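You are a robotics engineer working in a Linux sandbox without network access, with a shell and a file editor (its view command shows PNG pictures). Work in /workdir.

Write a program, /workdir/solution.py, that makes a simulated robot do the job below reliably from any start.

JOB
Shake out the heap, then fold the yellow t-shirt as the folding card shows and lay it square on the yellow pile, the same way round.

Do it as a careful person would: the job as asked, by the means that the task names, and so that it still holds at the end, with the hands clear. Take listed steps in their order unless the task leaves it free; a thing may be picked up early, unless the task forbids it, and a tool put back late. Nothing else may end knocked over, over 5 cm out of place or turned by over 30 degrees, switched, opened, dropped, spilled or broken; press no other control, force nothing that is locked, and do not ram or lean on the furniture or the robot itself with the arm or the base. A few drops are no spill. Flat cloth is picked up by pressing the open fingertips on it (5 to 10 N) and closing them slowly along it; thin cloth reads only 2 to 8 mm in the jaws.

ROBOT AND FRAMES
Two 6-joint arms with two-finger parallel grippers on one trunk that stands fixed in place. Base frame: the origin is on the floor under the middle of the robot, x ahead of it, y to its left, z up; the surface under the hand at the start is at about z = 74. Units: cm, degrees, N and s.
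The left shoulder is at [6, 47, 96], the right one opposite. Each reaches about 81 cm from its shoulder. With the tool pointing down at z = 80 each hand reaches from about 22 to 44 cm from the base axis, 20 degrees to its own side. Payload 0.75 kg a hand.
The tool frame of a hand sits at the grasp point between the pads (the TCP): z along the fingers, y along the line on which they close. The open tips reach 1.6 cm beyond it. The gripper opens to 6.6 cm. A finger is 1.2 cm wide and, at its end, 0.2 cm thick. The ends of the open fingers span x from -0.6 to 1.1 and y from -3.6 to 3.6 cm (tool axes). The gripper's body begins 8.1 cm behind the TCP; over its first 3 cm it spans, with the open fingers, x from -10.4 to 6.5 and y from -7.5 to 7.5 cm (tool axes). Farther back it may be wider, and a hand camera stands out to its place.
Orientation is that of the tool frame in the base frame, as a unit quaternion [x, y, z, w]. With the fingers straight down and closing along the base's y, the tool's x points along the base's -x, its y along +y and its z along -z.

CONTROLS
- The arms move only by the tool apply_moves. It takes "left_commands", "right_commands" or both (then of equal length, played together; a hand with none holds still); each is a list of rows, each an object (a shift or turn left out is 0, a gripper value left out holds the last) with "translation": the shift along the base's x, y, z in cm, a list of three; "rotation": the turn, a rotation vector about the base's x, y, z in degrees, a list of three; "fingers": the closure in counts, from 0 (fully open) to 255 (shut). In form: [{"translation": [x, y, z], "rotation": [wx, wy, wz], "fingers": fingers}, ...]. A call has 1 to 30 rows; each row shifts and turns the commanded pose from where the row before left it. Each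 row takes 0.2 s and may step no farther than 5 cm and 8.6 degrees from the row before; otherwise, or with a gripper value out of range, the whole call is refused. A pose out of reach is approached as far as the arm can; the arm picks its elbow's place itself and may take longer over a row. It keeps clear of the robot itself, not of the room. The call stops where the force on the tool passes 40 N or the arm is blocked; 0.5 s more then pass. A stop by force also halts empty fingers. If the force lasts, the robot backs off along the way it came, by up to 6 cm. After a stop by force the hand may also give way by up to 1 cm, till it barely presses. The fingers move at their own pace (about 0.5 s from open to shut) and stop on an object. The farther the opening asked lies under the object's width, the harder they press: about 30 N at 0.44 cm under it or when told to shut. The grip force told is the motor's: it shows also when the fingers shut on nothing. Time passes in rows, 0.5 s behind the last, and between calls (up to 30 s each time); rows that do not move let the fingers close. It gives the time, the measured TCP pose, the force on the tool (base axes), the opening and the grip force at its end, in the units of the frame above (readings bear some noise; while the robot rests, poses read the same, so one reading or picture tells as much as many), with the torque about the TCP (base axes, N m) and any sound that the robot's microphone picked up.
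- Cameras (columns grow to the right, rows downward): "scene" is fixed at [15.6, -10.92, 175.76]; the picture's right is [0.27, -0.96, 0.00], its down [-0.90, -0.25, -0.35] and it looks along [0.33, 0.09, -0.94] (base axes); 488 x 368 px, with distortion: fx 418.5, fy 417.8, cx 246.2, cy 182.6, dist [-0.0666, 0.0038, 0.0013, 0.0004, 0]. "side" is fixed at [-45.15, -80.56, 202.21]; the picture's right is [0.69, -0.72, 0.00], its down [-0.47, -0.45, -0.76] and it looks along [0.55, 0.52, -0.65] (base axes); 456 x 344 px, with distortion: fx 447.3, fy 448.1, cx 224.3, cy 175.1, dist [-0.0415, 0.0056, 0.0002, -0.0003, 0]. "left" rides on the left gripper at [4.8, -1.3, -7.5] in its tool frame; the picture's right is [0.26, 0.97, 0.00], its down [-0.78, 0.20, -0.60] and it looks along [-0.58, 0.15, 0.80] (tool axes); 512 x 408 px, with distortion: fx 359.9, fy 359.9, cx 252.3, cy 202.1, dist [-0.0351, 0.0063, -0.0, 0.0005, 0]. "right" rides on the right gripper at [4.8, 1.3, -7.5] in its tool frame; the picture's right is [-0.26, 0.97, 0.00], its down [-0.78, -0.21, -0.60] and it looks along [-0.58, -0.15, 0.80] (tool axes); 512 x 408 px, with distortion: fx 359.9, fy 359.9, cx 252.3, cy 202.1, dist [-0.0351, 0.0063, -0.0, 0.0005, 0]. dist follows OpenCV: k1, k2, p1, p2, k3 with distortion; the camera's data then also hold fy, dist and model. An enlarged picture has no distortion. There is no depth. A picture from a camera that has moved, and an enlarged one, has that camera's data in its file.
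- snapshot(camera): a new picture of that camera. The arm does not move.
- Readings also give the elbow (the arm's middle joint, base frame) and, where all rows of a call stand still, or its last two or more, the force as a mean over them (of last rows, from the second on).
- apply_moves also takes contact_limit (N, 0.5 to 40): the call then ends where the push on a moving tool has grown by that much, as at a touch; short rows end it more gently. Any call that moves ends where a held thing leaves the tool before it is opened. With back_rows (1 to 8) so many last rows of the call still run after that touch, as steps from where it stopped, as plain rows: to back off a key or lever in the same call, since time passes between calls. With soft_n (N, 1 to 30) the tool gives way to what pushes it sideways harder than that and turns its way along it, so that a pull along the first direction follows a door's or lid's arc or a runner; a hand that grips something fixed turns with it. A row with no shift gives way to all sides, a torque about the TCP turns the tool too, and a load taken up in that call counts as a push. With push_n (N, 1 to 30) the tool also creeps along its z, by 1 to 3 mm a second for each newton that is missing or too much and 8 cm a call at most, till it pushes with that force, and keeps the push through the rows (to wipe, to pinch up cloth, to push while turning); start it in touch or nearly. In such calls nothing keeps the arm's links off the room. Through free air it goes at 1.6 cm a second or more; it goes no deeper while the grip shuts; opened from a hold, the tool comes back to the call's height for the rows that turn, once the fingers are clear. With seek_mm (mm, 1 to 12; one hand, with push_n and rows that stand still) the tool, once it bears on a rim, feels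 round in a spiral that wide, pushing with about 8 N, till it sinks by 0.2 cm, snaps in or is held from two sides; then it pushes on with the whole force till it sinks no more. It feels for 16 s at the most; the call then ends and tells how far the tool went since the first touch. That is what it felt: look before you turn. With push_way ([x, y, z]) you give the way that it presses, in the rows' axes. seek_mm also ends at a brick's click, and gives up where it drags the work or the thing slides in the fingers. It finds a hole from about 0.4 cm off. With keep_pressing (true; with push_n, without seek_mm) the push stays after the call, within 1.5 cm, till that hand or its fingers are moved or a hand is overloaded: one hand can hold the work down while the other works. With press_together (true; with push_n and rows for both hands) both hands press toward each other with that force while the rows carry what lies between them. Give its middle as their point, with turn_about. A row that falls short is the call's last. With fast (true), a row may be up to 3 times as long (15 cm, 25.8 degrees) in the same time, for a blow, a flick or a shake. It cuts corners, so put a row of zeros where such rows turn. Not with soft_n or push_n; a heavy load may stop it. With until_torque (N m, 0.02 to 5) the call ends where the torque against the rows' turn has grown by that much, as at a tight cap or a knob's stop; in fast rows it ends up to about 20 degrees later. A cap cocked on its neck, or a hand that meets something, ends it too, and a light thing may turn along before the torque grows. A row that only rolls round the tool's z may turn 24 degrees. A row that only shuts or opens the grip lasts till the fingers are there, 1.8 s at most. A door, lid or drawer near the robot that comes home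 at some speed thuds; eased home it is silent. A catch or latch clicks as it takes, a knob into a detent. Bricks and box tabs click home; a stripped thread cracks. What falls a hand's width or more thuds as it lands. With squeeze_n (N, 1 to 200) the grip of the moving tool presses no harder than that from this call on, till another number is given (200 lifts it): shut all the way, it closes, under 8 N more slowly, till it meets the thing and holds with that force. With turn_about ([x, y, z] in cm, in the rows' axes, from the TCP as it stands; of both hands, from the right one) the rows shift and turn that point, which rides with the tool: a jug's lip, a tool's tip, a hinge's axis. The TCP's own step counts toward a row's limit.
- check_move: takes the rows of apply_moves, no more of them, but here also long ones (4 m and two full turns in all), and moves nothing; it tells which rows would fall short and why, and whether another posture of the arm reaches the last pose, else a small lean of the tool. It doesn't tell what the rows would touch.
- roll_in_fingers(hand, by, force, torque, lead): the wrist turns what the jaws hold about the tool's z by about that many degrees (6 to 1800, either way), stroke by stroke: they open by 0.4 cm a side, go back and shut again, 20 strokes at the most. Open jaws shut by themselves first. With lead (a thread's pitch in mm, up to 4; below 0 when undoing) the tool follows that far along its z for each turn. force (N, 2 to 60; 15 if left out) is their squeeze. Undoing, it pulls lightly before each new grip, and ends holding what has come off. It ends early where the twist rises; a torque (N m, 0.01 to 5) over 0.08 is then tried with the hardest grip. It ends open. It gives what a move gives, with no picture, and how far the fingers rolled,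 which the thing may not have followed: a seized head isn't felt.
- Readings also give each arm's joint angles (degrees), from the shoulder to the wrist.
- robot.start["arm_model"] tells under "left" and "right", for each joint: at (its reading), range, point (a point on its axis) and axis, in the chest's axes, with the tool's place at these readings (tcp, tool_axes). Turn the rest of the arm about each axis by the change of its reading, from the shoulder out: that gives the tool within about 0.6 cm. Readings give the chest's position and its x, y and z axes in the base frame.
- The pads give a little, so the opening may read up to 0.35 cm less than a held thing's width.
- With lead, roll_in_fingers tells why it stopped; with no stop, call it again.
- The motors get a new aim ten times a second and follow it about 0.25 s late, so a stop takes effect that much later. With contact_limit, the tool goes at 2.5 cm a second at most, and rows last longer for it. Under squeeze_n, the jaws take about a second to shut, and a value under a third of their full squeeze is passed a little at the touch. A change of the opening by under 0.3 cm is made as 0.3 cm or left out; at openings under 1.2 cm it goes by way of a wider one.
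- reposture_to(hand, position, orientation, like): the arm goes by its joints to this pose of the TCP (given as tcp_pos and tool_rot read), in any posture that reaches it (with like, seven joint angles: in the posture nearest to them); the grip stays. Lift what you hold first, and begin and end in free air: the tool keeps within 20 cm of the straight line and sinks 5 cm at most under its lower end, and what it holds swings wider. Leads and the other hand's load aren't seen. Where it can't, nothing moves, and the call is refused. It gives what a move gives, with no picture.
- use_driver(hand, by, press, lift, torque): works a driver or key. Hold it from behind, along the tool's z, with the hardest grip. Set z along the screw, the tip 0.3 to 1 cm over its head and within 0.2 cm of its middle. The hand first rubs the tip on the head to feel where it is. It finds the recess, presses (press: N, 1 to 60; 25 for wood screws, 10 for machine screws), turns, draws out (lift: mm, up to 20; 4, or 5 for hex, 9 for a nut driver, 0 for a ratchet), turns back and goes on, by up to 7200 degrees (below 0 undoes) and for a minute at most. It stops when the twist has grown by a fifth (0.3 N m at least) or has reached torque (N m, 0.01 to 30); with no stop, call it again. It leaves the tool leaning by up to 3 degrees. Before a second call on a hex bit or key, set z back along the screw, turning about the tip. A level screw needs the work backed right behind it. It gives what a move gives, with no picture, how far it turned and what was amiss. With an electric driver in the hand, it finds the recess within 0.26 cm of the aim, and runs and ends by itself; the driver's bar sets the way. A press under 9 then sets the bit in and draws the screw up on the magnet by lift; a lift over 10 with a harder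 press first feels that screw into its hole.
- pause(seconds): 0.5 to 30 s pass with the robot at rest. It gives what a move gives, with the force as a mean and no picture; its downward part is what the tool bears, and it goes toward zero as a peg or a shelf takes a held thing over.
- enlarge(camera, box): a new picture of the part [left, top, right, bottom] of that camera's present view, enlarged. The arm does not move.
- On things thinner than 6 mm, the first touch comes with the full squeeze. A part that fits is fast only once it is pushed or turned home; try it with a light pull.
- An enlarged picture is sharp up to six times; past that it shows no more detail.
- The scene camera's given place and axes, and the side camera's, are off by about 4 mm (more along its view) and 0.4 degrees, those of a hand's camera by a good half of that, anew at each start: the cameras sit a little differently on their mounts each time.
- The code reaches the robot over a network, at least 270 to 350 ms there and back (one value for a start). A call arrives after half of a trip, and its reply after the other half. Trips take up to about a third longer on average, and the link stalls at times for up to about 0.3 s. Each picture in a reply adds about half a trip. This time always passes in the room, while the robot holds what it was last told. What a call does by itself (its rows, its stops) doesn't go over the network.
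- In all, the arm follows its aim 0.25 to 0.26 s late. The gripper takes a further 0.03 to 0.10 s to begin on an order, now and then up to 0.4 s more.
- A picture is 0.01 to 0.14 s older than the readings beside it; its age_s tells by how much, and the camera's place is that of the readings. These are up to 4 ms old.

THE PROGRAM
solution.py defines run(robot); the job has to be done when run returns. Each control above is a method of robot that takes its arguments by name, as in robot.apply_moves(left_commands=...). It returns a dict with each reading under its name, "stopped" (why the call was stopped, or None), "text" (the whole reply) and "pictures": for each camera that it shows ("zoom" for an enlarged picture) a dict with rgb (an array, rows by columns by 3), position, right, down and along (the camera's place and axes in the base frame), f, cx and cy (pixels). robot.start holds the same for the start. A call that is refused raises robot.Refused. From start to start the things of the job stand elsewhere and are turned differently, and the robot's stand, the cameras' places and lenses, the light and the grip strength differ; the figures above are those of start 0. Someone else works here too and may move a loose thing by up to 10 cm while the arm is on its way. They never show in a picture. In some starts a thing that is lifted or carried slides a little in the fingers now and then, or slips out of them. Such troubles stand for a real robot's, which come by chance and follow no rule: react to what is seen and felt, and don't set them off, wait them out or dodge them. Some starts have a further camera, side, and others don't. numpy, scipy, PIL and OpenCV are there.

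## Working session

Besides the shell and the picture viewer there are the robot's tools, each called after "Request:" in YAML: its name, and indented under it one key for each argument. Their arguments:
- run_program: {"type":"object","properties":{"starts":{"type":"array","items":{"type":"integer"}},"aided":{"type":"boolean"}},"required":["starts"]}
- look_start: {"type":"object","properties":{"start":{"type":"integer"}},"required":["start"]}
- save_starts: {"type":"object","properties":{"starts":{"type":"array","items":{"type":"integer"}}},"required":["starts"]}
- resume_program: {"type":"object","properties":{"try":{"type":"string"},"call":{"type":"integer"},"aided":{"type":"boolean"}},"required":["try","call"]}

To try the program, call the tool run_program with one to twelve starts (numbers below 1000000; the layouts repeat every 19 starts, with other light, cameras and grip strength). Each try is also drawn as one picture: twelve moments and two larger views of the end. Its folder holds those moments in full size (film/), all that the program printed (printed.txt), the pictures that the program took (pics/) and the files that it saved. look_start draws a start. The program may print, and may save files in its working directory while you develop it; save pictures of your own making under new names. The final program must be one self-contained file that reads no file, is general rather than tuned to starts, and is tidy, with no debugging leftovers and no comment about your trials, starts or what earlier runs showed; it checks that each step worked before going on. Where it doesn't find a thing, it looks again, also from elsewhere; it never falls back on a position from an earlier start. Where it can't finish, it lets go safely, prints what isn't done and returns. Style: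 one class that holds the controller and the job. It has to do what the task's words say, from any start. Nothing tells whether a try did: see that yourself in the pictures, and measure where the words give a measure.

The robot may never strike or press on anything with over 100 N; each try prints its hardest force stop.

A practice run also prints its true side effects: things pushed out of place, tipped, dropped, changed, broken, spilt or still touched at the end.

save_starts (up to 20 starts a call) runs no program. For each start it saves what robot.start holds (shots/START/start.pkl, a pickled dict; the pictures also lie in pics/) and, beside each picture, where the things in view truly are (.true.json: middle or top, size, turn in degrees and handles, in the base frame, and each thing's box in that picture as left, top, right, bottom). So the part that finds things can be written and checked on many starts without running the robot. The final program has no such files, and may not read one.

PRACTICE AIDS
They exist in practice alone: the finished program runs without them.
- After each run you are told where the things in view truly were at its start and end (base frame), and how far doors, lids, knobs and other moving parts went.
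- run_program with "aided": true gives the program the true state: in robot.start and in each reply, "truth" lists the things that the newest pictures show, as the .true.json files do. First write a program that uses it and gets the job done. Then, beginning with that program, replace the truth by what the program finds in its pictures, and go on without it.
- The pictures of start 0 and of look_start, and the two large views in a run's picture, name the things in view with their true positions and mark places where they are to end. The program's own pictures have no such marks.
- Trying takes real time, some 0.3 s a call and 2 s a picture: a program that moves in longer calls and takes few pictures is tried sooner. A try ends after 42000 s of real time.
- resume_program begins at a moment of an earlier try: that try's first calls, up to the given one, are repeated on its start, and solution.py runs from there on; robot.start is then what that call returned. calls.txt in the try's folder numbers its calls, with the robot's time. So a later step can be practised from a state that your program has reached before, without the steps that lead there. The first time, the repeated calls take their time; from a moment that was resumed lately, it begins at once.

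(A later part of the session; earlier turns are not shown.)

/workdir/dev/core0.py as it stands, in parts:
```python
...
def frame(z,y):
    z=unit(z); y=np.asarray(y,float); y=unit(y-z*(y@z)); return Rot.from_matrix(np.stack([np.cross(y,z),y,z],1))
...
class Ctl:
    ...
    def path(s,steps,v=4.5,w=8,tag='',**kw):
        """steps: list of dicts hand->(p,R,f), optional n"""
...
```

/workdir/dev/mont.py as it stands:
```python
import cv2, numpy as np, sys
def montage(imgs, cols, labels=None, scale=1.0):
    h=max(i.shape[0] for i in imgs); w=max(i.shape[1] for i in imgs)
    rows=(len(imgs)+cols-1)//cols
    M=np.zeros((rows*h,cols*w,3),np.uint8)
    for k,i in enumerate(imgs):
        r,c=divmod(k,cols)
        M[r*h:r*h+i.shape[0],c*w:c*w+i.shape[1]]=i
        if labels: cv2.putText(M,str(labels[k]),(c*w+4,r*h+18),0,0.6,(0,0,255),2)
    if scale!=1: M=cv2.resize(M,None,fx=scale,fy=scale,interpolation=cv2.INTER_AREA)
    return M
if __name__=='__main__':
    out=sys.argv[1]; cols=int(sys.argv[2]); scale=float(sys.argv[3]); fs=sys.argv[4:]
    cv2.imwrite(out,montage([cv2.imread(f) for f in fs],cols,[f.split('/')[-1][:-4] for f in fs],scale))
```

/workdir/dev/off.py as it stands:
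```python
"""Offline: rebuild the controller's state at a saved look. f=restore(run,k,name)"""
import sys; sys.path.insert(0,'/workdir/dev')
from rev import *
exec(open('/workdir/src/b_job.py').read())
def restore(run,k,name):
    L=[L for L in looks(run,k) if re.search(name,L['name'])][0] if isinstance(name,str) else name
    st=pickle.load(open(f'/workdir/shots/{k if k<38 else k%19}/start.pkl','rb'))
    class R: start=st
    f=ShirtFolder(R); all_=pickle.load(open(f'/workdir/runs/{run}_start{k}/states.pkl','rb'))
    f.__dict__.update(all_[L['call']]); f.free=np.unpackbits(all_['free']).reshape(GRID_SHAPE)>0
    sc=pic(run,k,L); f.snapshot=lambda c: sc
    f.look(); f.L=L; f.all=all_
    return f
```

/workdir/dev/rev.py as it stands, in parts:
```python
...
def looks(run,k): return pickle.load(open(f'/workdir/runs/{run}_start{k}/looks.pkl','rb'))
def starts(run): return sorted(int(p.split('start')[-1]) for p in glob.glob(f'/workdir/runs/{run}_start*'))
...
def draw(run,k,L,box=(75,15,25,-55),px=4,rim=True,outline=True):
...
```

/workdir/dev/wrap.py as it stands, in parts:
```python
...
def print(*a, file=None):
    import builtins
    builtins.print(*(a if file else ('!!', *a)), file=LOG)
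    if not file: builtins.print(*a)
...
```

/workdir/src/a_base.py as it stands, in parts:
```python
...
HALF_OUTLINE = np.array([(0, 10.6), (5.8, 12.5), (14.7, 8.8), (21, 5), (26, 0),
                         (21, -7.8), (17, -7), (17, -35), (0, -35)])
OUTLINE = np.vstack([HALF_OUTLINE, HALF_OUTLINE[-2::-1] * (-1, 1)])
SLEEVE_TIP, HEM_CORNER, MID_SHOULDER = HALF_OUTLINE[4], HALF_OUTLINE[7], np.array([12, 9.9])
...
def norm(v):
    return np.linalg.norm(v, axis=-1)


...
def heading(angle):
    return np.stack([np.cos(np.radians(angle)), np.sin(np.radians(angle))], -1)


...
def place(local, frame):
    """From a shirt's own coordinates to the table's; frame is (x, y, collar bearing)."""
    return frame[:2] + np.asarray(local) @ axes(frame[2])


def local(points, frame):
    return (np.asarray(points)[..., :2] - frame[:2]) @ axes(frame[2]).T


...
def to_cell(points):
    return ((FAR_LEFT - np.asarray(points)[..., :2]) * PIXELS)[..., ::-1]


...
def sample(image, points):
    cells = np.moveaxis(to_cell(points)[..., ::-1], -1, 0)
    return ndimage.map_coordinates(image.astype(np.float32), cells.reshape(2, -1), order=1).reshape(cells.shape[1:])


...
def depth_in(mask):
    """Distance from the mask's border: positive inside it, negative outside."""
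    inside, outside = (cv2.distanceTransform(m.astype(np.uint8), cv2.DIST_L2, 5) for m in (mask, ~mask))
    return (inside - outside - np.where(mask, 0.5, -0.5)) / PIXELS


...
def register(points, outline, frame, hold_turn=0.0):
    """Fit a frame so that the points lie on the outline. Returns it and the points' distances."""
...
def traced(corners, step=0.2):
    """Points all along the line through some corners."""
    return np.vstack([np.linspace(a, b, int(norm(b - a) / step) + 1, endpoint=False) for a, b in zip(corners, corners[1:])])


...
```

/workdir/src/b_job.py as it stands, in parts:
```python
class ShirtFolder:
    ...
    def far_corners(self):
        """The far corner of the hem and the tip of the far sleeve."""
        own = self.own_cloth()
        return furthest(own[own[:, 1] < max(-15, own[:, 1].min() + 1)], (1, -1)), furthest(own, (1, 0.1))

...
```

```bash
cd /workdir; cat > tmp/l2.py <<'E'
"""Accepted first lays with what came of them."""
import sys; sys.path.insert(0,'/workdir/dev')
from rev import *
good=[];bad=[]
for run in sys.argv[1].split(','):
    for k in starts(run):
        LL=looks(run,k); names=[L['name'][4:] for L in LL]
        for i,L in enumerate(LL[:-1]):
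            if names[i+1]=='turn_over' and names[i]!='turn_over':
                j=i+1
                while j<len(LL) and names[j]=='turn_over': j+=1
                if j==len(LL): continue
                ok=names[j].startswith('fold')
                (good if ok else bad).append((draw(run,k,L,box=(72,18,20,-45),px=2.7,rim=False,outline=False),f"{run[1:]} {k} {'ok' if ok else 'BAD'}{(j-i-1)//2}"))
al=good+bad; print(len(good),len(bad))
cv2.imwrite('tmp/a.png',montage([a for a,_ in al],9,[b for _,b in al],1))
E
python tmp/l2.py 040,041,042,043
```

```text
27 14
```

View /workdir/tmp/a.png

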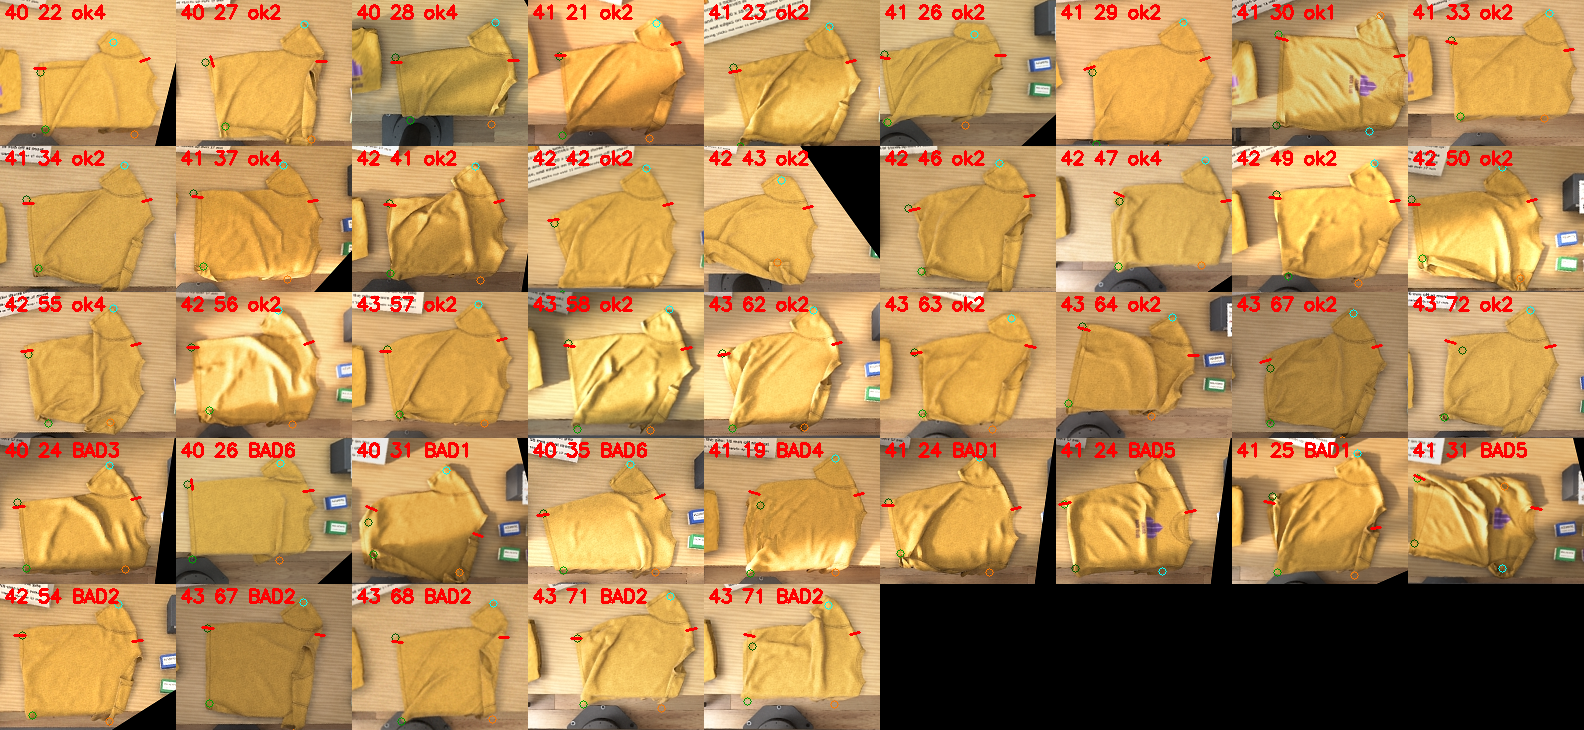

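```bash
cd /workdir; cat > tmp/l3.py <<'E'
import sys; sys.path.insert(0,'/workdir/dev')
from off import *
ims=[];lab=[]
for run in sys.argv[1].split(','):
    for k in starts(run):
        LL=looks(run,k); names=[L['name'][4:] for L in LL]
        for i,L in enumerate(LL[:-1]):
            if names[i+1]=='turn_over' and names[i]!='turn_over':
                j=i+1
                while j<len(LL) and names[j]=='turn_over': j+=1
                if j==len(LL): continue
                ok=names[j].startswith('fold'); f=restore(run,k,L)
                corner,tip=f.far_corners(); sleeve=f.rim[norm(local(f.rim,f.frame)-tip)<13]
                if len(sleeve)<30: continue
                fr,mis=register(sleeve,traced(OUTLINE),np.r_[place(tip-SLEEVE_TIP,f.frame),f.frame[2]])
                us=np.arange(18,5,-2.); top=np.c_[us,np.interp(us,*HALF_OUTLINE[:5].T)]
                d=sample(depth_in(f.shirt),place(top,fr))
                g=local(L['grips'][1][0],fr)
                tag=f"{run[1:]} {k} {'ok' if ok else 'BAD'}{(j-i-1)//2}"
                print(tag.ljust(12),round(fr[2]+90),round(np.median(mis),1),np.round(d,1).tolist(),np.round(g,1).tolist())
                if d[-2]<-1.6:
                    o=f.view.rgb[:,:,::-1].copy(); o=cv2.resize(o,None,fx=2,fy=2,interpolation=cv2.INTER_CUBIC)
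                    cv2.polylines(o,[(to_cell(place(OUTLINE,fr))*2).astype(np.int32)],True,(0,255,0),1)
                    gg,op=L['grips'][1]; cv2.line(o,*(tuple((2*to_cell(gg[:2]+s*op/2*heading(gg[5]+90))).astype(int).tolist()) for s in(1,-1)),(0,0,255),2)
                    u,v=(2*to_cell(place((10,4),fr))).astype(int); ims.append(o[v-190:v+190,u-150:u+110]); lab.append(tag)
cv2.imwrite('tmp/a.png',montage(ims,6,lab,1))
E
python tmp/l3.py 040,041,042,043
```

```text
40 22 ok4    11 0.4 [0.4000000059604645, 0.0, -0.30000001192092896, -0.4000000059604645, -0.699999988079071, -0.8999999761581421, -0.800000011920929] [11.9, 9.2]
40 24 BAD3   7 0.2 [0.10000000149011612, -0.10000000149011612, -0.20000000298023224, -0.20000000298023224, -0.30000001192092896, -0.5, -0.6000000238418579] [11.9, 9.4]
40 26 BAD6   1 0.2 [0.20000000298023224, 0.0, -0.10000000149011612, -0.10000000149011612, -0.30000001192092896, -0.30000001192092896, -0.10000000149011612] [11.9, 9.5]
40 27 ok2    -1 0.2 [-0.10000000149011612, -0.0, -1.100000023841858, -2.299999952316284, -3.4000000953674316, -4.599999904632568, -6.199999809265137] [12.1, 7.3]
40 28 ok4    -1 0.2 [-0.10000000149011612, -0.20000000298023224, -0.4000000059604645, -0.699999988079071, -1.2000000476837158, -1.7000000476837158, -2.0] [11.9, 8.9]
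40 31 BAD1   6 0.1 [0.10000000149011612, -0.10000000149011612, -0.10000000149011612, -0.10000000149011612, -0.20000000298023224, -0.30000001192092896, 0.20000000298023224] [-1.3, 8.4]
40 35 BAD6   11 0.2 [-0.10000000149011612, -0.20000000298023224, -0.4000000059604645, -0.4000000059604645, -0.4000000059604645, -0.6000000238418579, -0.4000000059604645] [11.5, 9.4]
41 19 BAD4   -4 0.3 [-0.10000000149011612, -0.20000000298023224, -0.4000000059604645, -0.20000000298023224, -0.20000000298023224, -0.20000000298023224, 0.0] [11.8, 9.5]
41 21 ok2    0 0.1 [-0.0, -0.10000000149011612, -0.20000000298023224, -0.30000001192092896, -0.6000000238418579, -1.100000023841858, -1.399999976158142] [16.2, 7.5]
41 23 ok2    1 0.2 [-0.10000000149011612, -0.30000001192092896, -0.6000000238418579, -0.4000000059604645, -0.4000000059604645, -0.5, -0.20000000298023224] [12.1, 9.2]
41 24 BAD1   6 0.1 [0.10000000149011612, -0.10000000149011612, -0.20000000298023224, -0.30000001192092896, -0.5, -0.699999988079071, -0.699999988079071] [4.8, 12.2]
41 24 BAD5   -3 0.3 [-0.10000000149011612, -0.10000000149011612, -0.10000000149011612, 0.10000000149011612, 0.30000001192092896, 0.4000000059604645, 0.699999988079071] [6.1, 13.3]
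41 25 BAD1   1 0.2 [0.10000000149011612, -0.10000000149011612, -0.4000000059604645, -0.6000000238418579, -0.800000011920929, -1.399999976158142, -1.7000000476837158] [-1.8, 6.8]
41 26 ok2    -3 0.3 [0.30000001192092896, 0.4000000059604645, 0.30000001192092896, -0.0, -0.6000000238418579, -0.8999999761581421, -1.7000000476837158] [11.7, 9.6]
41 29 ok2    -1 0.2 [-0.10000000149011612, -0.20000000298023224, -0.5, -0.699999988079071, -0.6000000238418579, -0.6000000238418579, -0.4000000059604645] [11.4, 9.1]
41 30 ok1    -3 0.2 [0.0, 0.10000000149011612, -0.20000000298023224, -0.30000001192092896, -0.30000001192092896, -0.4000000059604645, -0.20000000298023224] [11.6, 9.5]
41 31 BAD5   0 1.0 [0.4000000059604645, 0.10000000149011612, -0.0, -0.0, -0.30000001192092896, -1.600000023841858, -2.799999952316284] [10.8, 10.4]
41 33 ok2    -2 0.2 [-0.10000000149011612, -0.30000001192092896, -0.6000000238418579, -0.6000000238418579, -0.8999999761581421, -1.100000023841858, -1.0] [11.6, 9.1]
41 34 ok2    1 0.2 [0.0, -0.20000000298023224, -0.30000001192092896, -0.4000000059604645, -0.5, -0.800000011920929, -0.800000011920929] [12.1, 9.2]
41 37 ok4    3 0.2 [-0.10000000149011612, -0.20000000298023224, -0.4000000059604645, -0.5, -0.6000000238418579, -0.699999988079071, -0.800000011920929] [11.7, 9.2]
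42 41 ok2    1 0.2 [0.0, -0.20000000298023224, -0.30000001192092896, -0.5, -0.6000000238418579, -0.699999988079071, -0.4000000059604645] [11.7, 9.2]
42 42 ok2    0 0.2 [-0.10000000149011612, -0.10000000149011612, -0.20000000298023224, -0.20000000298023224, -0.4000000059604645, -0.5, -0.20000000298023224] [11.9, 9.4]
42 43 ok2    2 0.2 [-0.0, -0.10000000149011612, -0.20000000298023224, -0.5, -0.6000000238418579, -0.800000011920929, -0.800000011920929] [12.0, 9.1]
42 46 ok2    4 0.1 [0.10000000149011612, 0.0, -0.6000000238418579, -1.0, -1.899999976158142, -2.9000000953674316, -3.5999999046325684] [11.5, 8.6]
42 47 ok4    -4 0.2 [-0.10000000149011612, -0.20000000298023224, -0.30000001192092896, -0.20000000298023224, -0.30000001192092896, -0.4000000059604645, -0.30000001192092896] [11.8, 9.4]
42 49 ok2    0 0.1 [0.10000000149011612, -0.10000000149011612, -0.4000000059604645, -0.6000000238418579, -0.800000011920929, -0.8999999761581421, -0.8999999761581421] [11.5, 9.2]
42 50 ok2    7 0.1 [0.0, -0.20000000298023224, -0.30000001192092896, -0.4000000059604645, -0.5, -0.699999988079071, -0.699999988079071] [11.5, 9.3]
42 54 BAD2   -3 0.2 [-0.10000000149011612, -0.4000000059604645, -0.800000011920929, -1.100000023841858, -1.2999999523162842, -1.5, -2.0999999046325684] [11.6, 8.5]
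42 55 ok4    1 0.3 [-0.20000000298023224, -0.30000001192092896, -0.20000000298023224, -0.20000000298023224, -0.30000001192092896, -0.30000001192092896, -0.0] [12.0, 9.4]
42 56 ok2    2 0.6 [-0.10000000149011612, 0.6000000238418579, 0.699999988079071, 0.699999988079071, 0.800000011920929, 0.8999999761581421, 0.20000000298023224] [13.4, 9.9]
43 57 ok2    2 0.2 [-0.20000000298023224, -0.10000000149011612, -0.30000001192092896, -0.30000001192092896, -0.4000000059604645, -0.30000001192092896, -0.4000000059604645] [12.0, 9.3]
43 58 ok2    -7 0.2 [0.0, -0.30000001192092896, -0.30000001192092896, -0.20000000298023224, -0.30000001192092896, -0.30000001192092896, -0.20000000298023224] [12.4, 9.2]
43 62 ok2    2 0.2 [0.10000000149011612, -0.20000000298023224, -0.699999988079071, -0.800000011920929, -1.100000023841858, -1.7999999523162842, -2.299999952316284] [11.5, 8.9]
43 63 ok2    -4 0.2 [0.20000000298023224, 0.10000000149011612, -0.20000000298023224, -1.7000000476837158, -2.9000000953674316, -3.9000000953674316, -4.699999809265137] [12.8, 8.1]
43 64 ok2    -6 0.1 [0.10000000149011612, -0.10000000149011612, -0.10000000149011612, -0.4000000059604645, -0.800000011920929, -1.600000023841858, -2.0] [11.7, 9.3]
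43 67 BAD2   1 0.2 [-0.0, -0.699999988079071, -2.0, -3.0999999046325684, -4.300000190734863, -5.599999904632568, -6.900000095367432] [11.9, 6.5]
43 67 ok2    1 0.2 [-0.20000000298023224, -0.20000000298023224, -0.30000001192092896, -0.4000000059604645, -0.6000000238418579, -0.6000000238418579, -0.20000000298023224] [11.8, 9.2]
43 68 BAD2   -3 0.3 [-0.6000000238418579, -2.200000047683716, -3.5999999046325684, -4.699999809265137, -5.900000095367432, -7.099999904632568, -8.300000190734863] [13.4, 5.1]
43 71 BAD2   -1 0.2 [0.10000000149011612, -0.10000000149011612, -0.699999988079071, -0.800000011920929, -1.2000000476837158, -1.899999976158142, -2.4000000953674316] [11.5, 8.9]
43 71 BAD2   4 0.4 [-0.4000000059604645, -0.6000000238418579, -0.8999999761581421, -0.800000011920929, -0.8999999761581421, -1.0, -0.800000011920929] [11.6, 8.9]
43 72 ok2    -2 0.2 [-0.10000000149011612, -0.30000001192092896, -0.5, -0.6000000238418579, -0.699999988079071, -0.699999988079071, -0.6000000238418579] [11.9, 9.1]
```

View /workdir/tmp/a.png

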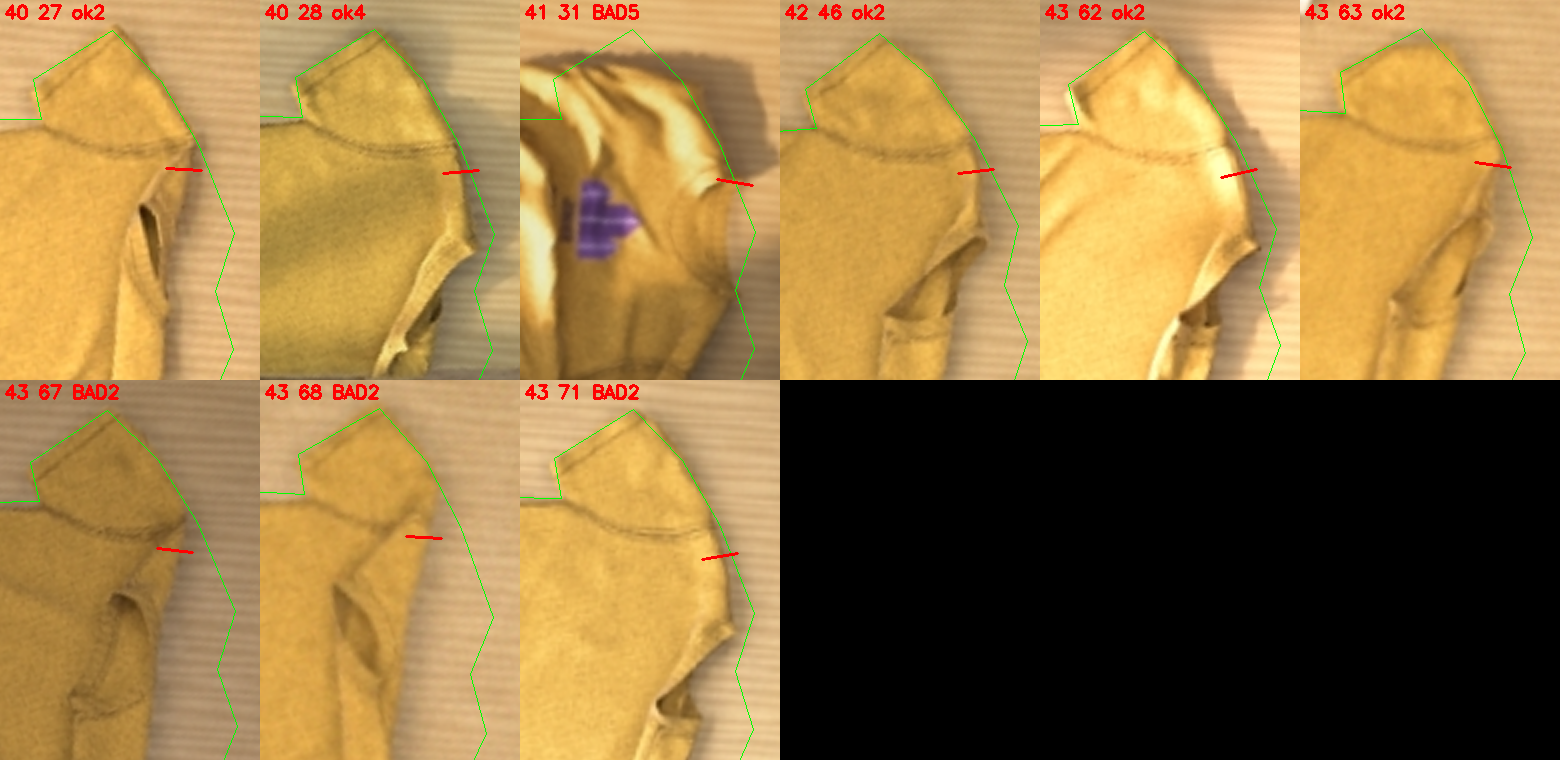

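```bash
cd /workdir; for k in 71 67; do grep -E "ready|down gap|widths \[.*,.*\] " runs/043_start$k/log.txt | grep -E "ready|down|widths \[[0-9.]+, " | cut -c1-250; echo; done; cat tmp/cp2.py; python tmp/cp2.py 041,042,043
```

```text
  widths [0.17, 0.24] {'left': [0.7, 0.1], 'right': [0.2, -0.1]} gap 39.1
  down gap 42.7 {'left': [-4.0, -33.4], 'right': [-6.4, 9.3]} frame [40.7, -28.9, -99.1] misfit [0.5, 2.7, 3.5, 4.6, -1.2, -2.5]
  ready False flip 1 area 1275 purple 6.6 misfit [0.8, 2.1, 2.7, 4.0, -1.8, -2.4] [40.2, -28.2, -100.8] truth [[10.7, -34.0], [-6.8, -32.1], [3.4, 2.6], [25.3, -4.4]]
  widths [0.31, 0.27] {'left': [0.9, 0.2], 'right': [0.0, 0.1]} gap 36.3
  down gap 41.6 {'left': [-3.9, -33.4], 'right': [-6.2, 8.2]} frame [40.9, -30.3, -95.5] misfit [0.3, 2.0, 3.4, 4.2, 0.1, -2.0]
  ready False flip 2 area 1272 purple 0.0 misfit [0.5, 1.7, 3.3, 4.7, 0.1, -1.7] [39.9, -29.8, -97.6] truth [[-9.3, -33.1], [9.1, -34.5], [25.9, -4.9], [5.2, 0.7]]
  widths [0.37, 0.24] {'left': [0.5, -0.2], 'right': [0.1, -0.1]} gap 35.4
  down gap 40.1 {'left': [-3.5, -32.0], 'right': [-6.2, 8.1]} frame [40.5, -29.8, -97.0] misfit [0.7, 2.2, 4.6, 5.8, -1.0, -2.0]
  ready False flip 1 area 1251 purple 0.0 misfit [0.8, 1.6, 3.0, 4.4, -2.3, -1.3] [40.2, -28.9, -97.5] truth [[9.9, -33.5], [-6.8, -27.4], [4.8, 2.8], [26.0, -3.6]]
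  widths [0.44, 0.27] {'left': [0.5, -0.2], 'right': [0.1, -0.1]} gap 35.6
  down gap 40.3 {'left': [-3.5, -32.7], 'right': [-6.4, 7.5]} frame [43.2, -30.3, -91.8] misfit [0.2, 1.4, 1.8, 2.7, -0.5, -1.1]
  ready False flip 2 area 1306 purple 0.0 misfit [0.4, 1.2, 1.6, 2.7, -0.6, -1.0] [42.9, -30.1, -92.6] truth [[-6.6, -33.8], [8.9, -34.0], [24.8, -2.4], [3.9, 1.0]]
  widths [0.37, 0.48] {'left': [0.5, -0.3], 'right': [0.2, -0.4]} gap 38.3

  widths [0.54, 0.37] {'left': [1.0, 0.0], 'right': [0.3, -0.0]} gap 38.0
  down gap 41.5 {'left': [-4.2, -34.1], 'right': [-6.3, 7.3]} frame [36.1, -27.4, -92.8] misfit [0.3, 4.4, 6.3, 7.1, -0.8, -0.9]
  ready False flip 1 area 1114 purple 8.8 misfit [0.4, 4.8, 6.7, 7.6, -0.8, -1.2] [36.1, -27.8, -93.0] truth [[15.0, -34.9], [-3.4, -33.5], [-0.6, 0.8], [23.2, -3.1]]
  widths [0.46, 0.42] {'left': [0.6, -0.3], 'right': [0.1, 0.2]} gap 35.4
  down gap 39.1 {'left': [-4.1, -35.5], 'right': [-4.3, 3.6]} frame [32.6, -31.3, -93.8] misfit [0.2, 0.4, 0.7, 0.8, -0.3, -0.7]
  ready False flip 2 area 1147 purple 0.0 misfit [0.4, 1.1, 5.2, 12.5, -0.9, 0.3] [31.4, -31.3, -96.7] truth [[-4.0, -35.3], [14.3, -34.9], [24.3, 0.6], [9.3, -1.8]]
  widths [0.2, 0.53] {'left': [0.5, -0.2], 'right': [-0.2, 0.2]} gap 37.5
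  down gap 42.2 {'left': [-4.0, -33.3], 'right': [-7.6, 8.7]} frame [38.5, -26.4, -90.0] misfit [1.0, 2.5, 3.8, 4.9, -0.7, -2.2]
  ready False flip 1 area 1297 purple 0.0 misfit [0.8, 2.7, 5.5, 8.9, -0.9, -1.3] [34.5, -24.5, -103.9] truth [[10.2, -34.6], [-9.4, -31.0], [7.2, 2.2], [28.4, -5.7]]
  widths [0.2, 0.29] {'left': [0.4, -0.5], 'right': [0.0, 0.2]} gap 35.2
  down gap 40.6 {'left': [-3.2, -33.5], 'right': [-7.7, 6.8]} frame [38.1, -28.3, -97.1] misfit [0.2, 0.4, 0.5, 1.2, -0.4, -0.2]
  ready True flip 2 area 1308 purple 0.0 misfit [0.3, 0.9, 1.3, 1.9, -0.9, -0.1] [37.5, -28.1, -98.6] truth [[-7.6, -33.0], [11.5, -34.6], [24.9, 0.2], [4.6, 1.3]]
  widths [0.36, 0.39] {'left': [0.9, -0.0], 'right': [0.2, 0.6]} gap 34.2
  widths [0.78, 0.54] {'left': [0.5, -0.3], 'right': [-0.0, 0.7]} gap 16.6
  widths [0.53, 0.82] {'left': [-0.3, -0.6], 'right': [0.2, 0.4]} gap 13.1

import sys; sys.path.insert(0,'/workdir/dev')
from off import *
ims=[];lab=[]
for run in sys.argv[1].split(','):
  for k in starts(run):
    log=open(f'runs/{run}_start{k}/log.txt').read()
    for m in re.finditer(r'== stack call (\d+)',log):
        b=log[m.start():]; w=re.search(r"widths (\[.*?\]) (\{.*?\})",b); call=int(m.group(1))
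        if not w: continue
        L=[L for L in looks(run,k) if L['call']<=call][-1]
        zs=[z for z in glob.glob(f'runs/{run}_start{k}/z_hem*_scene.png') if 0<call-int(re.search(r'hem(\d+)',z).group(1))+1<30]
        if not zs or len(L['grips'])<2: continue
        g=L['grips'][:2]; c=np.mean([q[0][:2] for q in g],0)
        o,cc=ortho(zpic(zs[0]),(c[0]+14,c[0]-14,c[1]+14,c[1]-9),12,TABLE+1)
        for pose,op in g: cv2.line(o,*(tuple(cc(pose[:2]+s*op/2*heading(pose[5]+90)).tolist()) for s in(1,-1)),(0,0,255),1)
        for p,col in zip(L['T']['own_corners'],[(0,160,0),(0,90,0),(255,255,0),(0,120,255)]): cv2.circle(o,tuple(cc(p).tolist()),4,col,1)
        ims.append(o); lab.append(f'{run} {k} {w.group(1)}')
cv2.imwrite('/workdir/tmp/a.png',montage(ims,6,lab,1)); print(len(ims))
20
```

View /workdir/tmp/a.png

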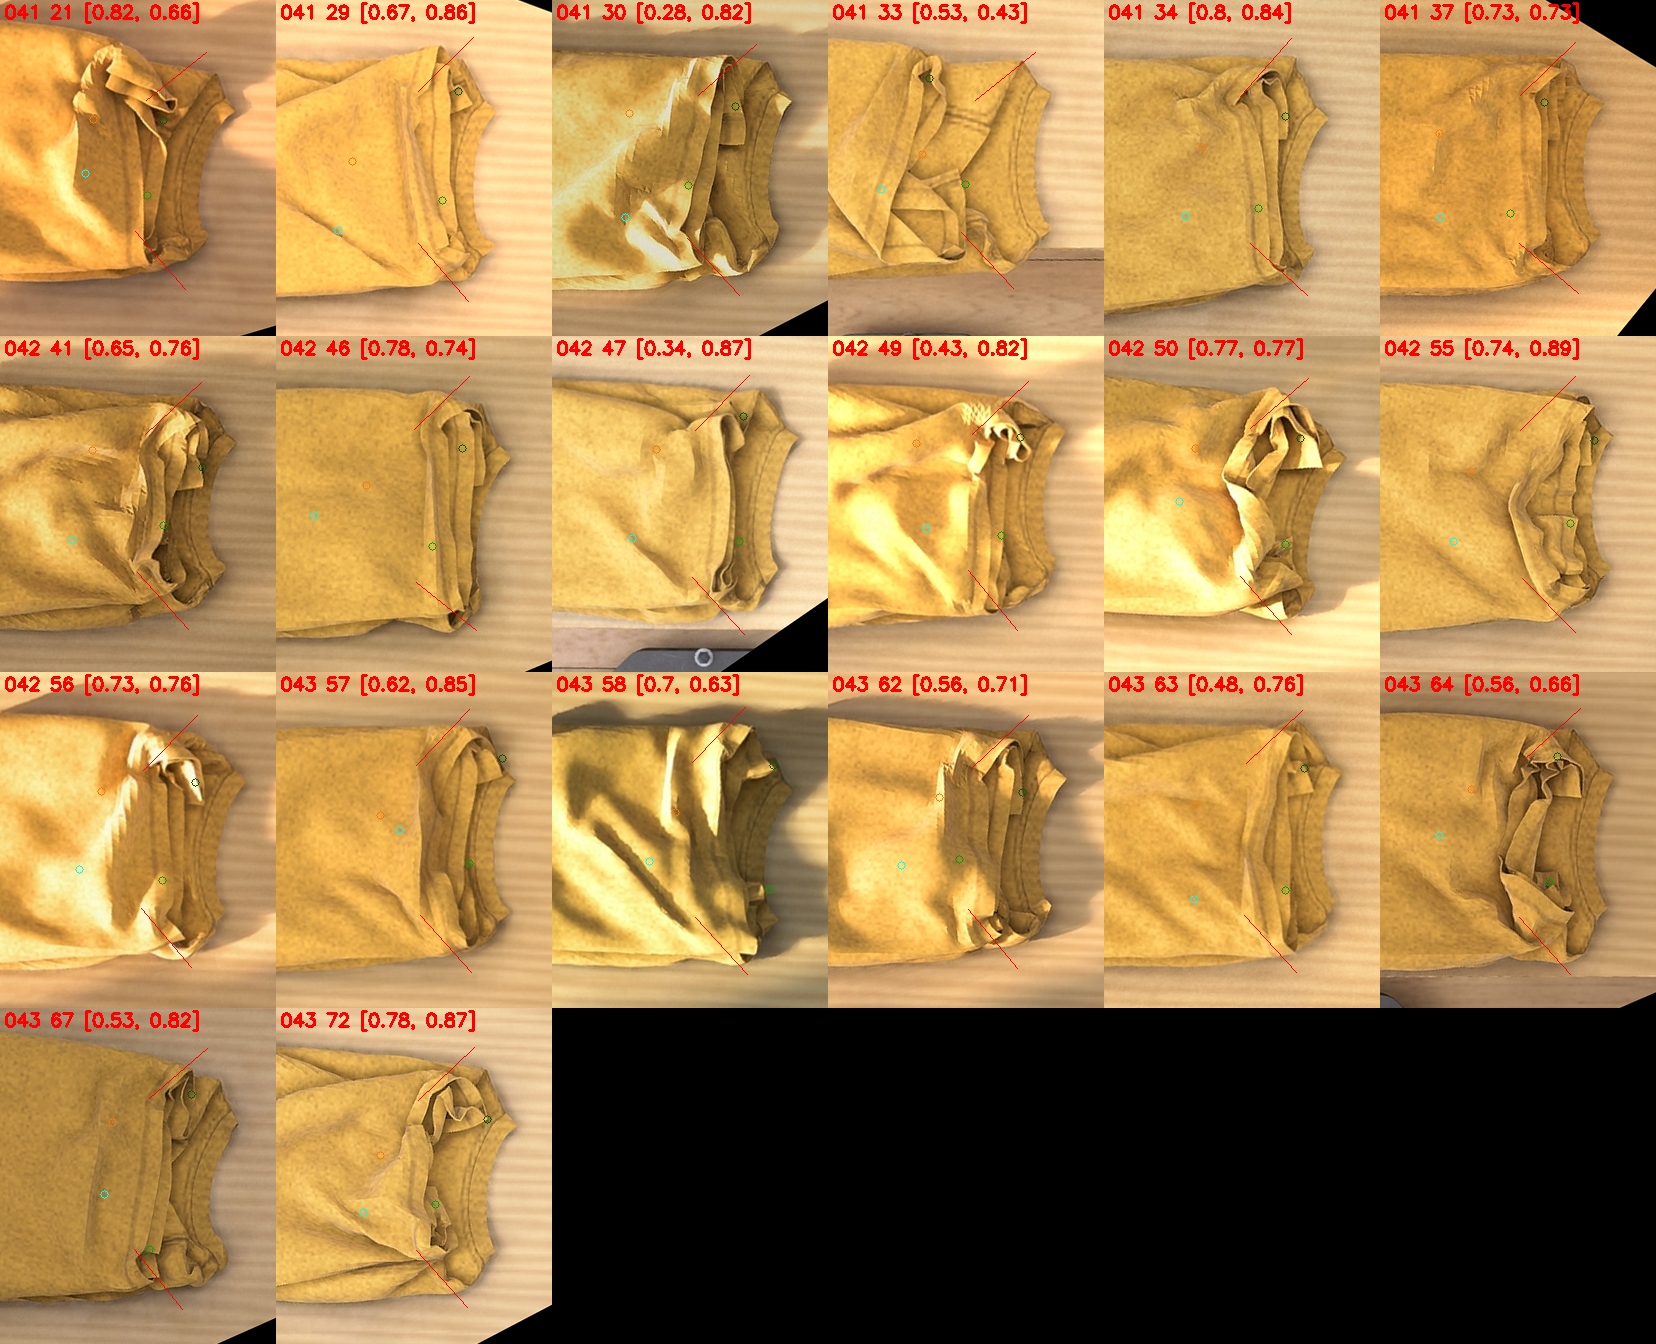

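```bash
cd /workdir; cat > tmp/sl.py <<'E'
import sys; sys.path.insert(0,'/workdir/dev')
from rev import *
import ast
r=lambda v:np.round(v,1).tolist()
for run in sys.argv[1].split(','):
  for k in starts(run):
    log=open(f'runs/{run}_start{k}/log.txt').read(); LL=looks(run,k)
    for m in re.finditer(r'== stack call (\d+)',log):
        b=log[m.end():].split('\n==')[0]; call=int(m.group(1))
        h=re.search(r"at hang (\{.*?\})",b); l=re.search(r"at laid (\{.*?\})",b)
        if not l: continue
        prev=[L for L in LL if L['call']<=call][-1]; L=[L for L in LL if L['call']>call and L['name'].endswith('stack')]
        if not L: continue
        L=[x for x in L if x['call']<call+40][-1]; P=prev['pile']; T=L['T']
        if T['centre'][2]<78: continue
        c=local(np.array(T['corners']),P); c=c[np.argsort(c[:,1])]; fold=c[:2][np.argsort(c[:2,0])]; col=c[2:][np.argsort(c[2:,0])]
        H=ast.literal_eval(h.group(1)); Q=ast.literal_eval(l.group(1)); e=re.findall(r'ends (\[.*?\]) sides (\[.*?\])',b)[-1]
        pr=re.search(r'print (\S+) (\[.*?\])',b)
        print(run,k,'pile',r(P),'| fold u',r(fold[:,0]),'v',r(fold[:,1]),'| col u',r(col[:,0]),'v',r(col[:,1]),'| mid',r(local(T['centre'],P)),'neck',r(local(T['neck'],P)),T['neck'][2],'top',T['top_z'])
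        print('        hang',H['left'][:2],H['right'][:2],'dz',r(H['left'][2]-H['right'][2]),'laid',Q['left'][:2],Q['right'][:2],'dz',r(Q['left'][2]-Q['right'][2]),e, pr and pr.groups())
E
python tmp/sl.py 041,042,043
```

```text
041 21 pile [36.8, 24.6, 5.0] | fold u [-9.0, 10.9] v [-10.9, -14.0] | col u [-9.4, 11.9] v [8.1, 7.1] | mid [0.9, -2.6] neck [0.2, 9.5] 78.5 top 82.2
        hang [7.9, -14.0] [-8.2, -13.0] dz 2.2 laid [8.7, 6.2] [-7.4, 6.1] dz -0.5 ('[-13.3, 12.5]', '[-10.6, 10.4]') None
041 29 pile [40.8, 21.6, -1.5] | fold u [-7.1, 12.4] v [-10.8, -11.9] | col u [-8.5, 12.2] v [9.2, 10.4] | mid [2.7, -1.8] neck [1.8, 8.9] 79.1 top 82.2
        hang [8.5, -12.8] [-9.2, -13.2] dz 0.8 laid [9.2, 5.7] [-7.9, 5.7] dz -0.5 ('[-11.2, 12.8]', '[-8.2, 11.0]') None
041 30 pile [37.7, 24.0, 6.5] | fold u [-9.0, 11.8] v [-11.4, -11.4] | col u [-7.0, 9.2] v [9.8, 8.5] | mid [1.1, -2.3] neck [0.7, 3.6] 84.2 top 84.7
        hang [6.1, -13.8] [-6.8, -13.3] dz 2.7 laid [6.4, 1.4] [-6.1, 0.8] dz 0.2 ('[-14.8, 10.1]', '[-9.7, 8.8]') None
041 34 pile [39.2, 23.0, -3.5] | fold u [-12.5, 8.9] v [-9.9, -13.1] | col u [-8.5, 10.5] v [11.5, 8.5] | mid [-0.5, -1.6] neck [1.1, 9.6] 78.8 top 81.7
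        hang [7.9, -14.3] [-9.3, -13.4] dz 2.1 laid [8.5, 5.9] [-8.2, 6.0] dz -0.4 ('[-12.7, 12.4]', '[-10.0, 10.5]') None
041 37 pile [43.9, 25.8, -29.0] | fold u [-10.1, 9.9] v [-11.0, -11.4] | col u [-8.1, 11.7] v [11.6, 7.4] | mid [0.2, -1.8] neck [0.5, 10.0] 79.0 top 83.1
        hang [7.5, -13.3] [-9.0, -12.0] dz 0.8 laid [8.0, 5.9] [-8.9, 6.1] dz -0.3 ('[-12.5, 12.7]', '[-8.7, 10.8]') None
042 41 pile [41.3, 20.1, 5.5] | fold u [-10.7, 9.3] v [-12.1, -11.8] | col u [-10.5, 9.3] v [9.5, 9.1] | mid [-0.6, -1.9] neck [-1.1, 9.4] 78.9 top 82.5
        hang [8.0, -12.5] [-8.7, -12.9] dz 1.1 laid [7.3, 5.4] [-8.7, 4.7] dz 0.1 ('[-11.3, 12.9]', '[-8.9, 10.9]') ('27.5', '[-0.2, -3.2]')
042 46 pile [38.9, 20.8, 6.5] | fold u [-7.9, 11.7] v [-9.7, -11.3] | col u [-8.3, 9.2] v [10.3, 11.1] | mid [1.7, -1.2] neck [2.0, 8.3] 79.4 top 82.9
        hang [8.2, -12.7] [-8.5, -12.6] dz 1.5 laid [7.6, 4.8] [-8.0, 4.7] dz -0.2 ('[-11.1, 12.7]', '[-8.6, 11.6]') ('24.1', '[1.7, -4.1]')
042 50 pile [39.1, 22.0, 2.0] | fold u [-11.1, 8.5] v [-9.9, -11.1] | col u [-8.5, 11.6] v [12.3, 9.4] | mid [-0.3, -0.7] neck [1.5, 9.8] 79.4 top 82.5
        hang [7.9, -11.8] [-8.6, -12.5] dz 1.7 laid [7.9, 5.4] [-8.4, 5.0] dz 0.0 ('[-11.3, 12.3]', '[-7.6, 11.9]') ('21.2', '[0.5, -3.4]')
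042 55 pile [38.0, 22.8, 1.5] | fold u [-9.0, 11.4] v [-9.6, -11.1] | col u [-7.1, 11.2] v [11.9, 10.3] | mid [1.1, -1.2] neck [-0.0, 9.3] 78.7 top 82.5
        hang [8.5, -11.9] [-8.7, -12.0] dz 1.8 laid [8.5, 5.0] [-8.4, 4.4] dz -0.2 ('[-10.3, 13.0]', '[-9.0, 10.8]') ('27.4', '[1.6, -3.7]')
042 56 pile [44.7, 21.6, -9.5] | fold u [-9.8, 9.9] v [-9.9, -12.6] | col u [-8.8, 10.6] v [12.0, 8.7] | mid [0.0, -1.0] neck [-0.4, 10.5] 78.9 top 82.3
        hang [8.0, -12.7] [-7.9, -12.2] dz 2.2 laid [7.7, 5.5] [-7.8, 5.2] dz -0.4 ('[-11.6, 12.5]', '[-8.0, 12.6]') ('25.1', '[0.6, -2.6]')
043 57 pile [40.6, 21.2, 3.5] | fold u [-13.0, 7.2] v [-8.7, -10.6] | col u [-10.4, 8.2] v [12.4, 9.8] | mid [-1.2, -0.8] neck [-1.4, 7.9] 82.4 top 83.7
        hang [7.7, -12.5] [-9.1, -11.8] dz 2.0 laid [7.5, 5.3] [-8.8, 4.8] dz -0.2 ('[-11.4, 12.4]', '[-8.8, 10.9]') ('26.0', '[-0.7, -3.5]')
043 58 pile [35.9, 24.2, 3.0] | fold u [-11.3, 8.7] v [-9.0, -11.0] | col u [-10.5, 8.2] v [12.8, 11.9] | mid [-0.8, -0.2] neck [-0.8, 9.9] 78.7 top 82.9
        hang [8.5, -12.9] [-9.5, -12.5] dz 1.5 laid [8.5, 5.2] [-9.4, 4.5] dz 0.0 ('[-10.1, 13.5]', '[-7.1, 12.6]') ('25.9', '[0.5, -2.7]')
043 62 pile [38.1, 23.4, -2.5] | fold u [-11.4, 9.8] v [-10.8, -11.2] | col u [-8.3, 9.8] v [11.3, 8.7] | mid [-0.4, -1.5] neck [-0.3, 9.5] 78.8 top 82.6
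        hang [8.1, -13.5] [-8.3, -13.4] dz 2.1 laid [8.2, 5.4] [-8.1, 5.0] dz -0.3 ('[-11.7, 13.0]', '[-9.5, 10.3]') ('28.4', '[0.3, -3.0]')
043 64 pile [39.1, 21.6, -3.0] | fold u [-10.1, 10.0] v [-10.0, -11.9] | col u [-10.5, 9.6] v [12.1, 10.1] | mid [-0.0, -1.0] neck [0.0, 10.0] 79.0 top 83.0
        hang [8.1, -12.5] [-9.5, -12.3] dz 2.0 laid [8.3, 5.2] [-9.6, 5.1] dz 0.0 ('[-11.8, 12.4]', '[-8.4, 12.1]') ('26.4', '[0.9, -4.1]')
043 72 pile [39.7, 21.6, 2.0] | fold u [-12.8, 8.0] v [-10.5, -13.0] | col u [-9.1, 9.0] v [11.1, 9.0] | mid [-0.9, -2.1] neck [0.1, 8.2] 80.5 top 82.7
        hang [7.8, -12.3] [-9.5, -12.9] dz 1.8 laid [7.9, 5.5] [-9.2, 5.1] dz -0.1 ('[-11.2, 13.5]', '[-8.4, 12.0]') ('28.8', '[-0.6, -4.2]')
```

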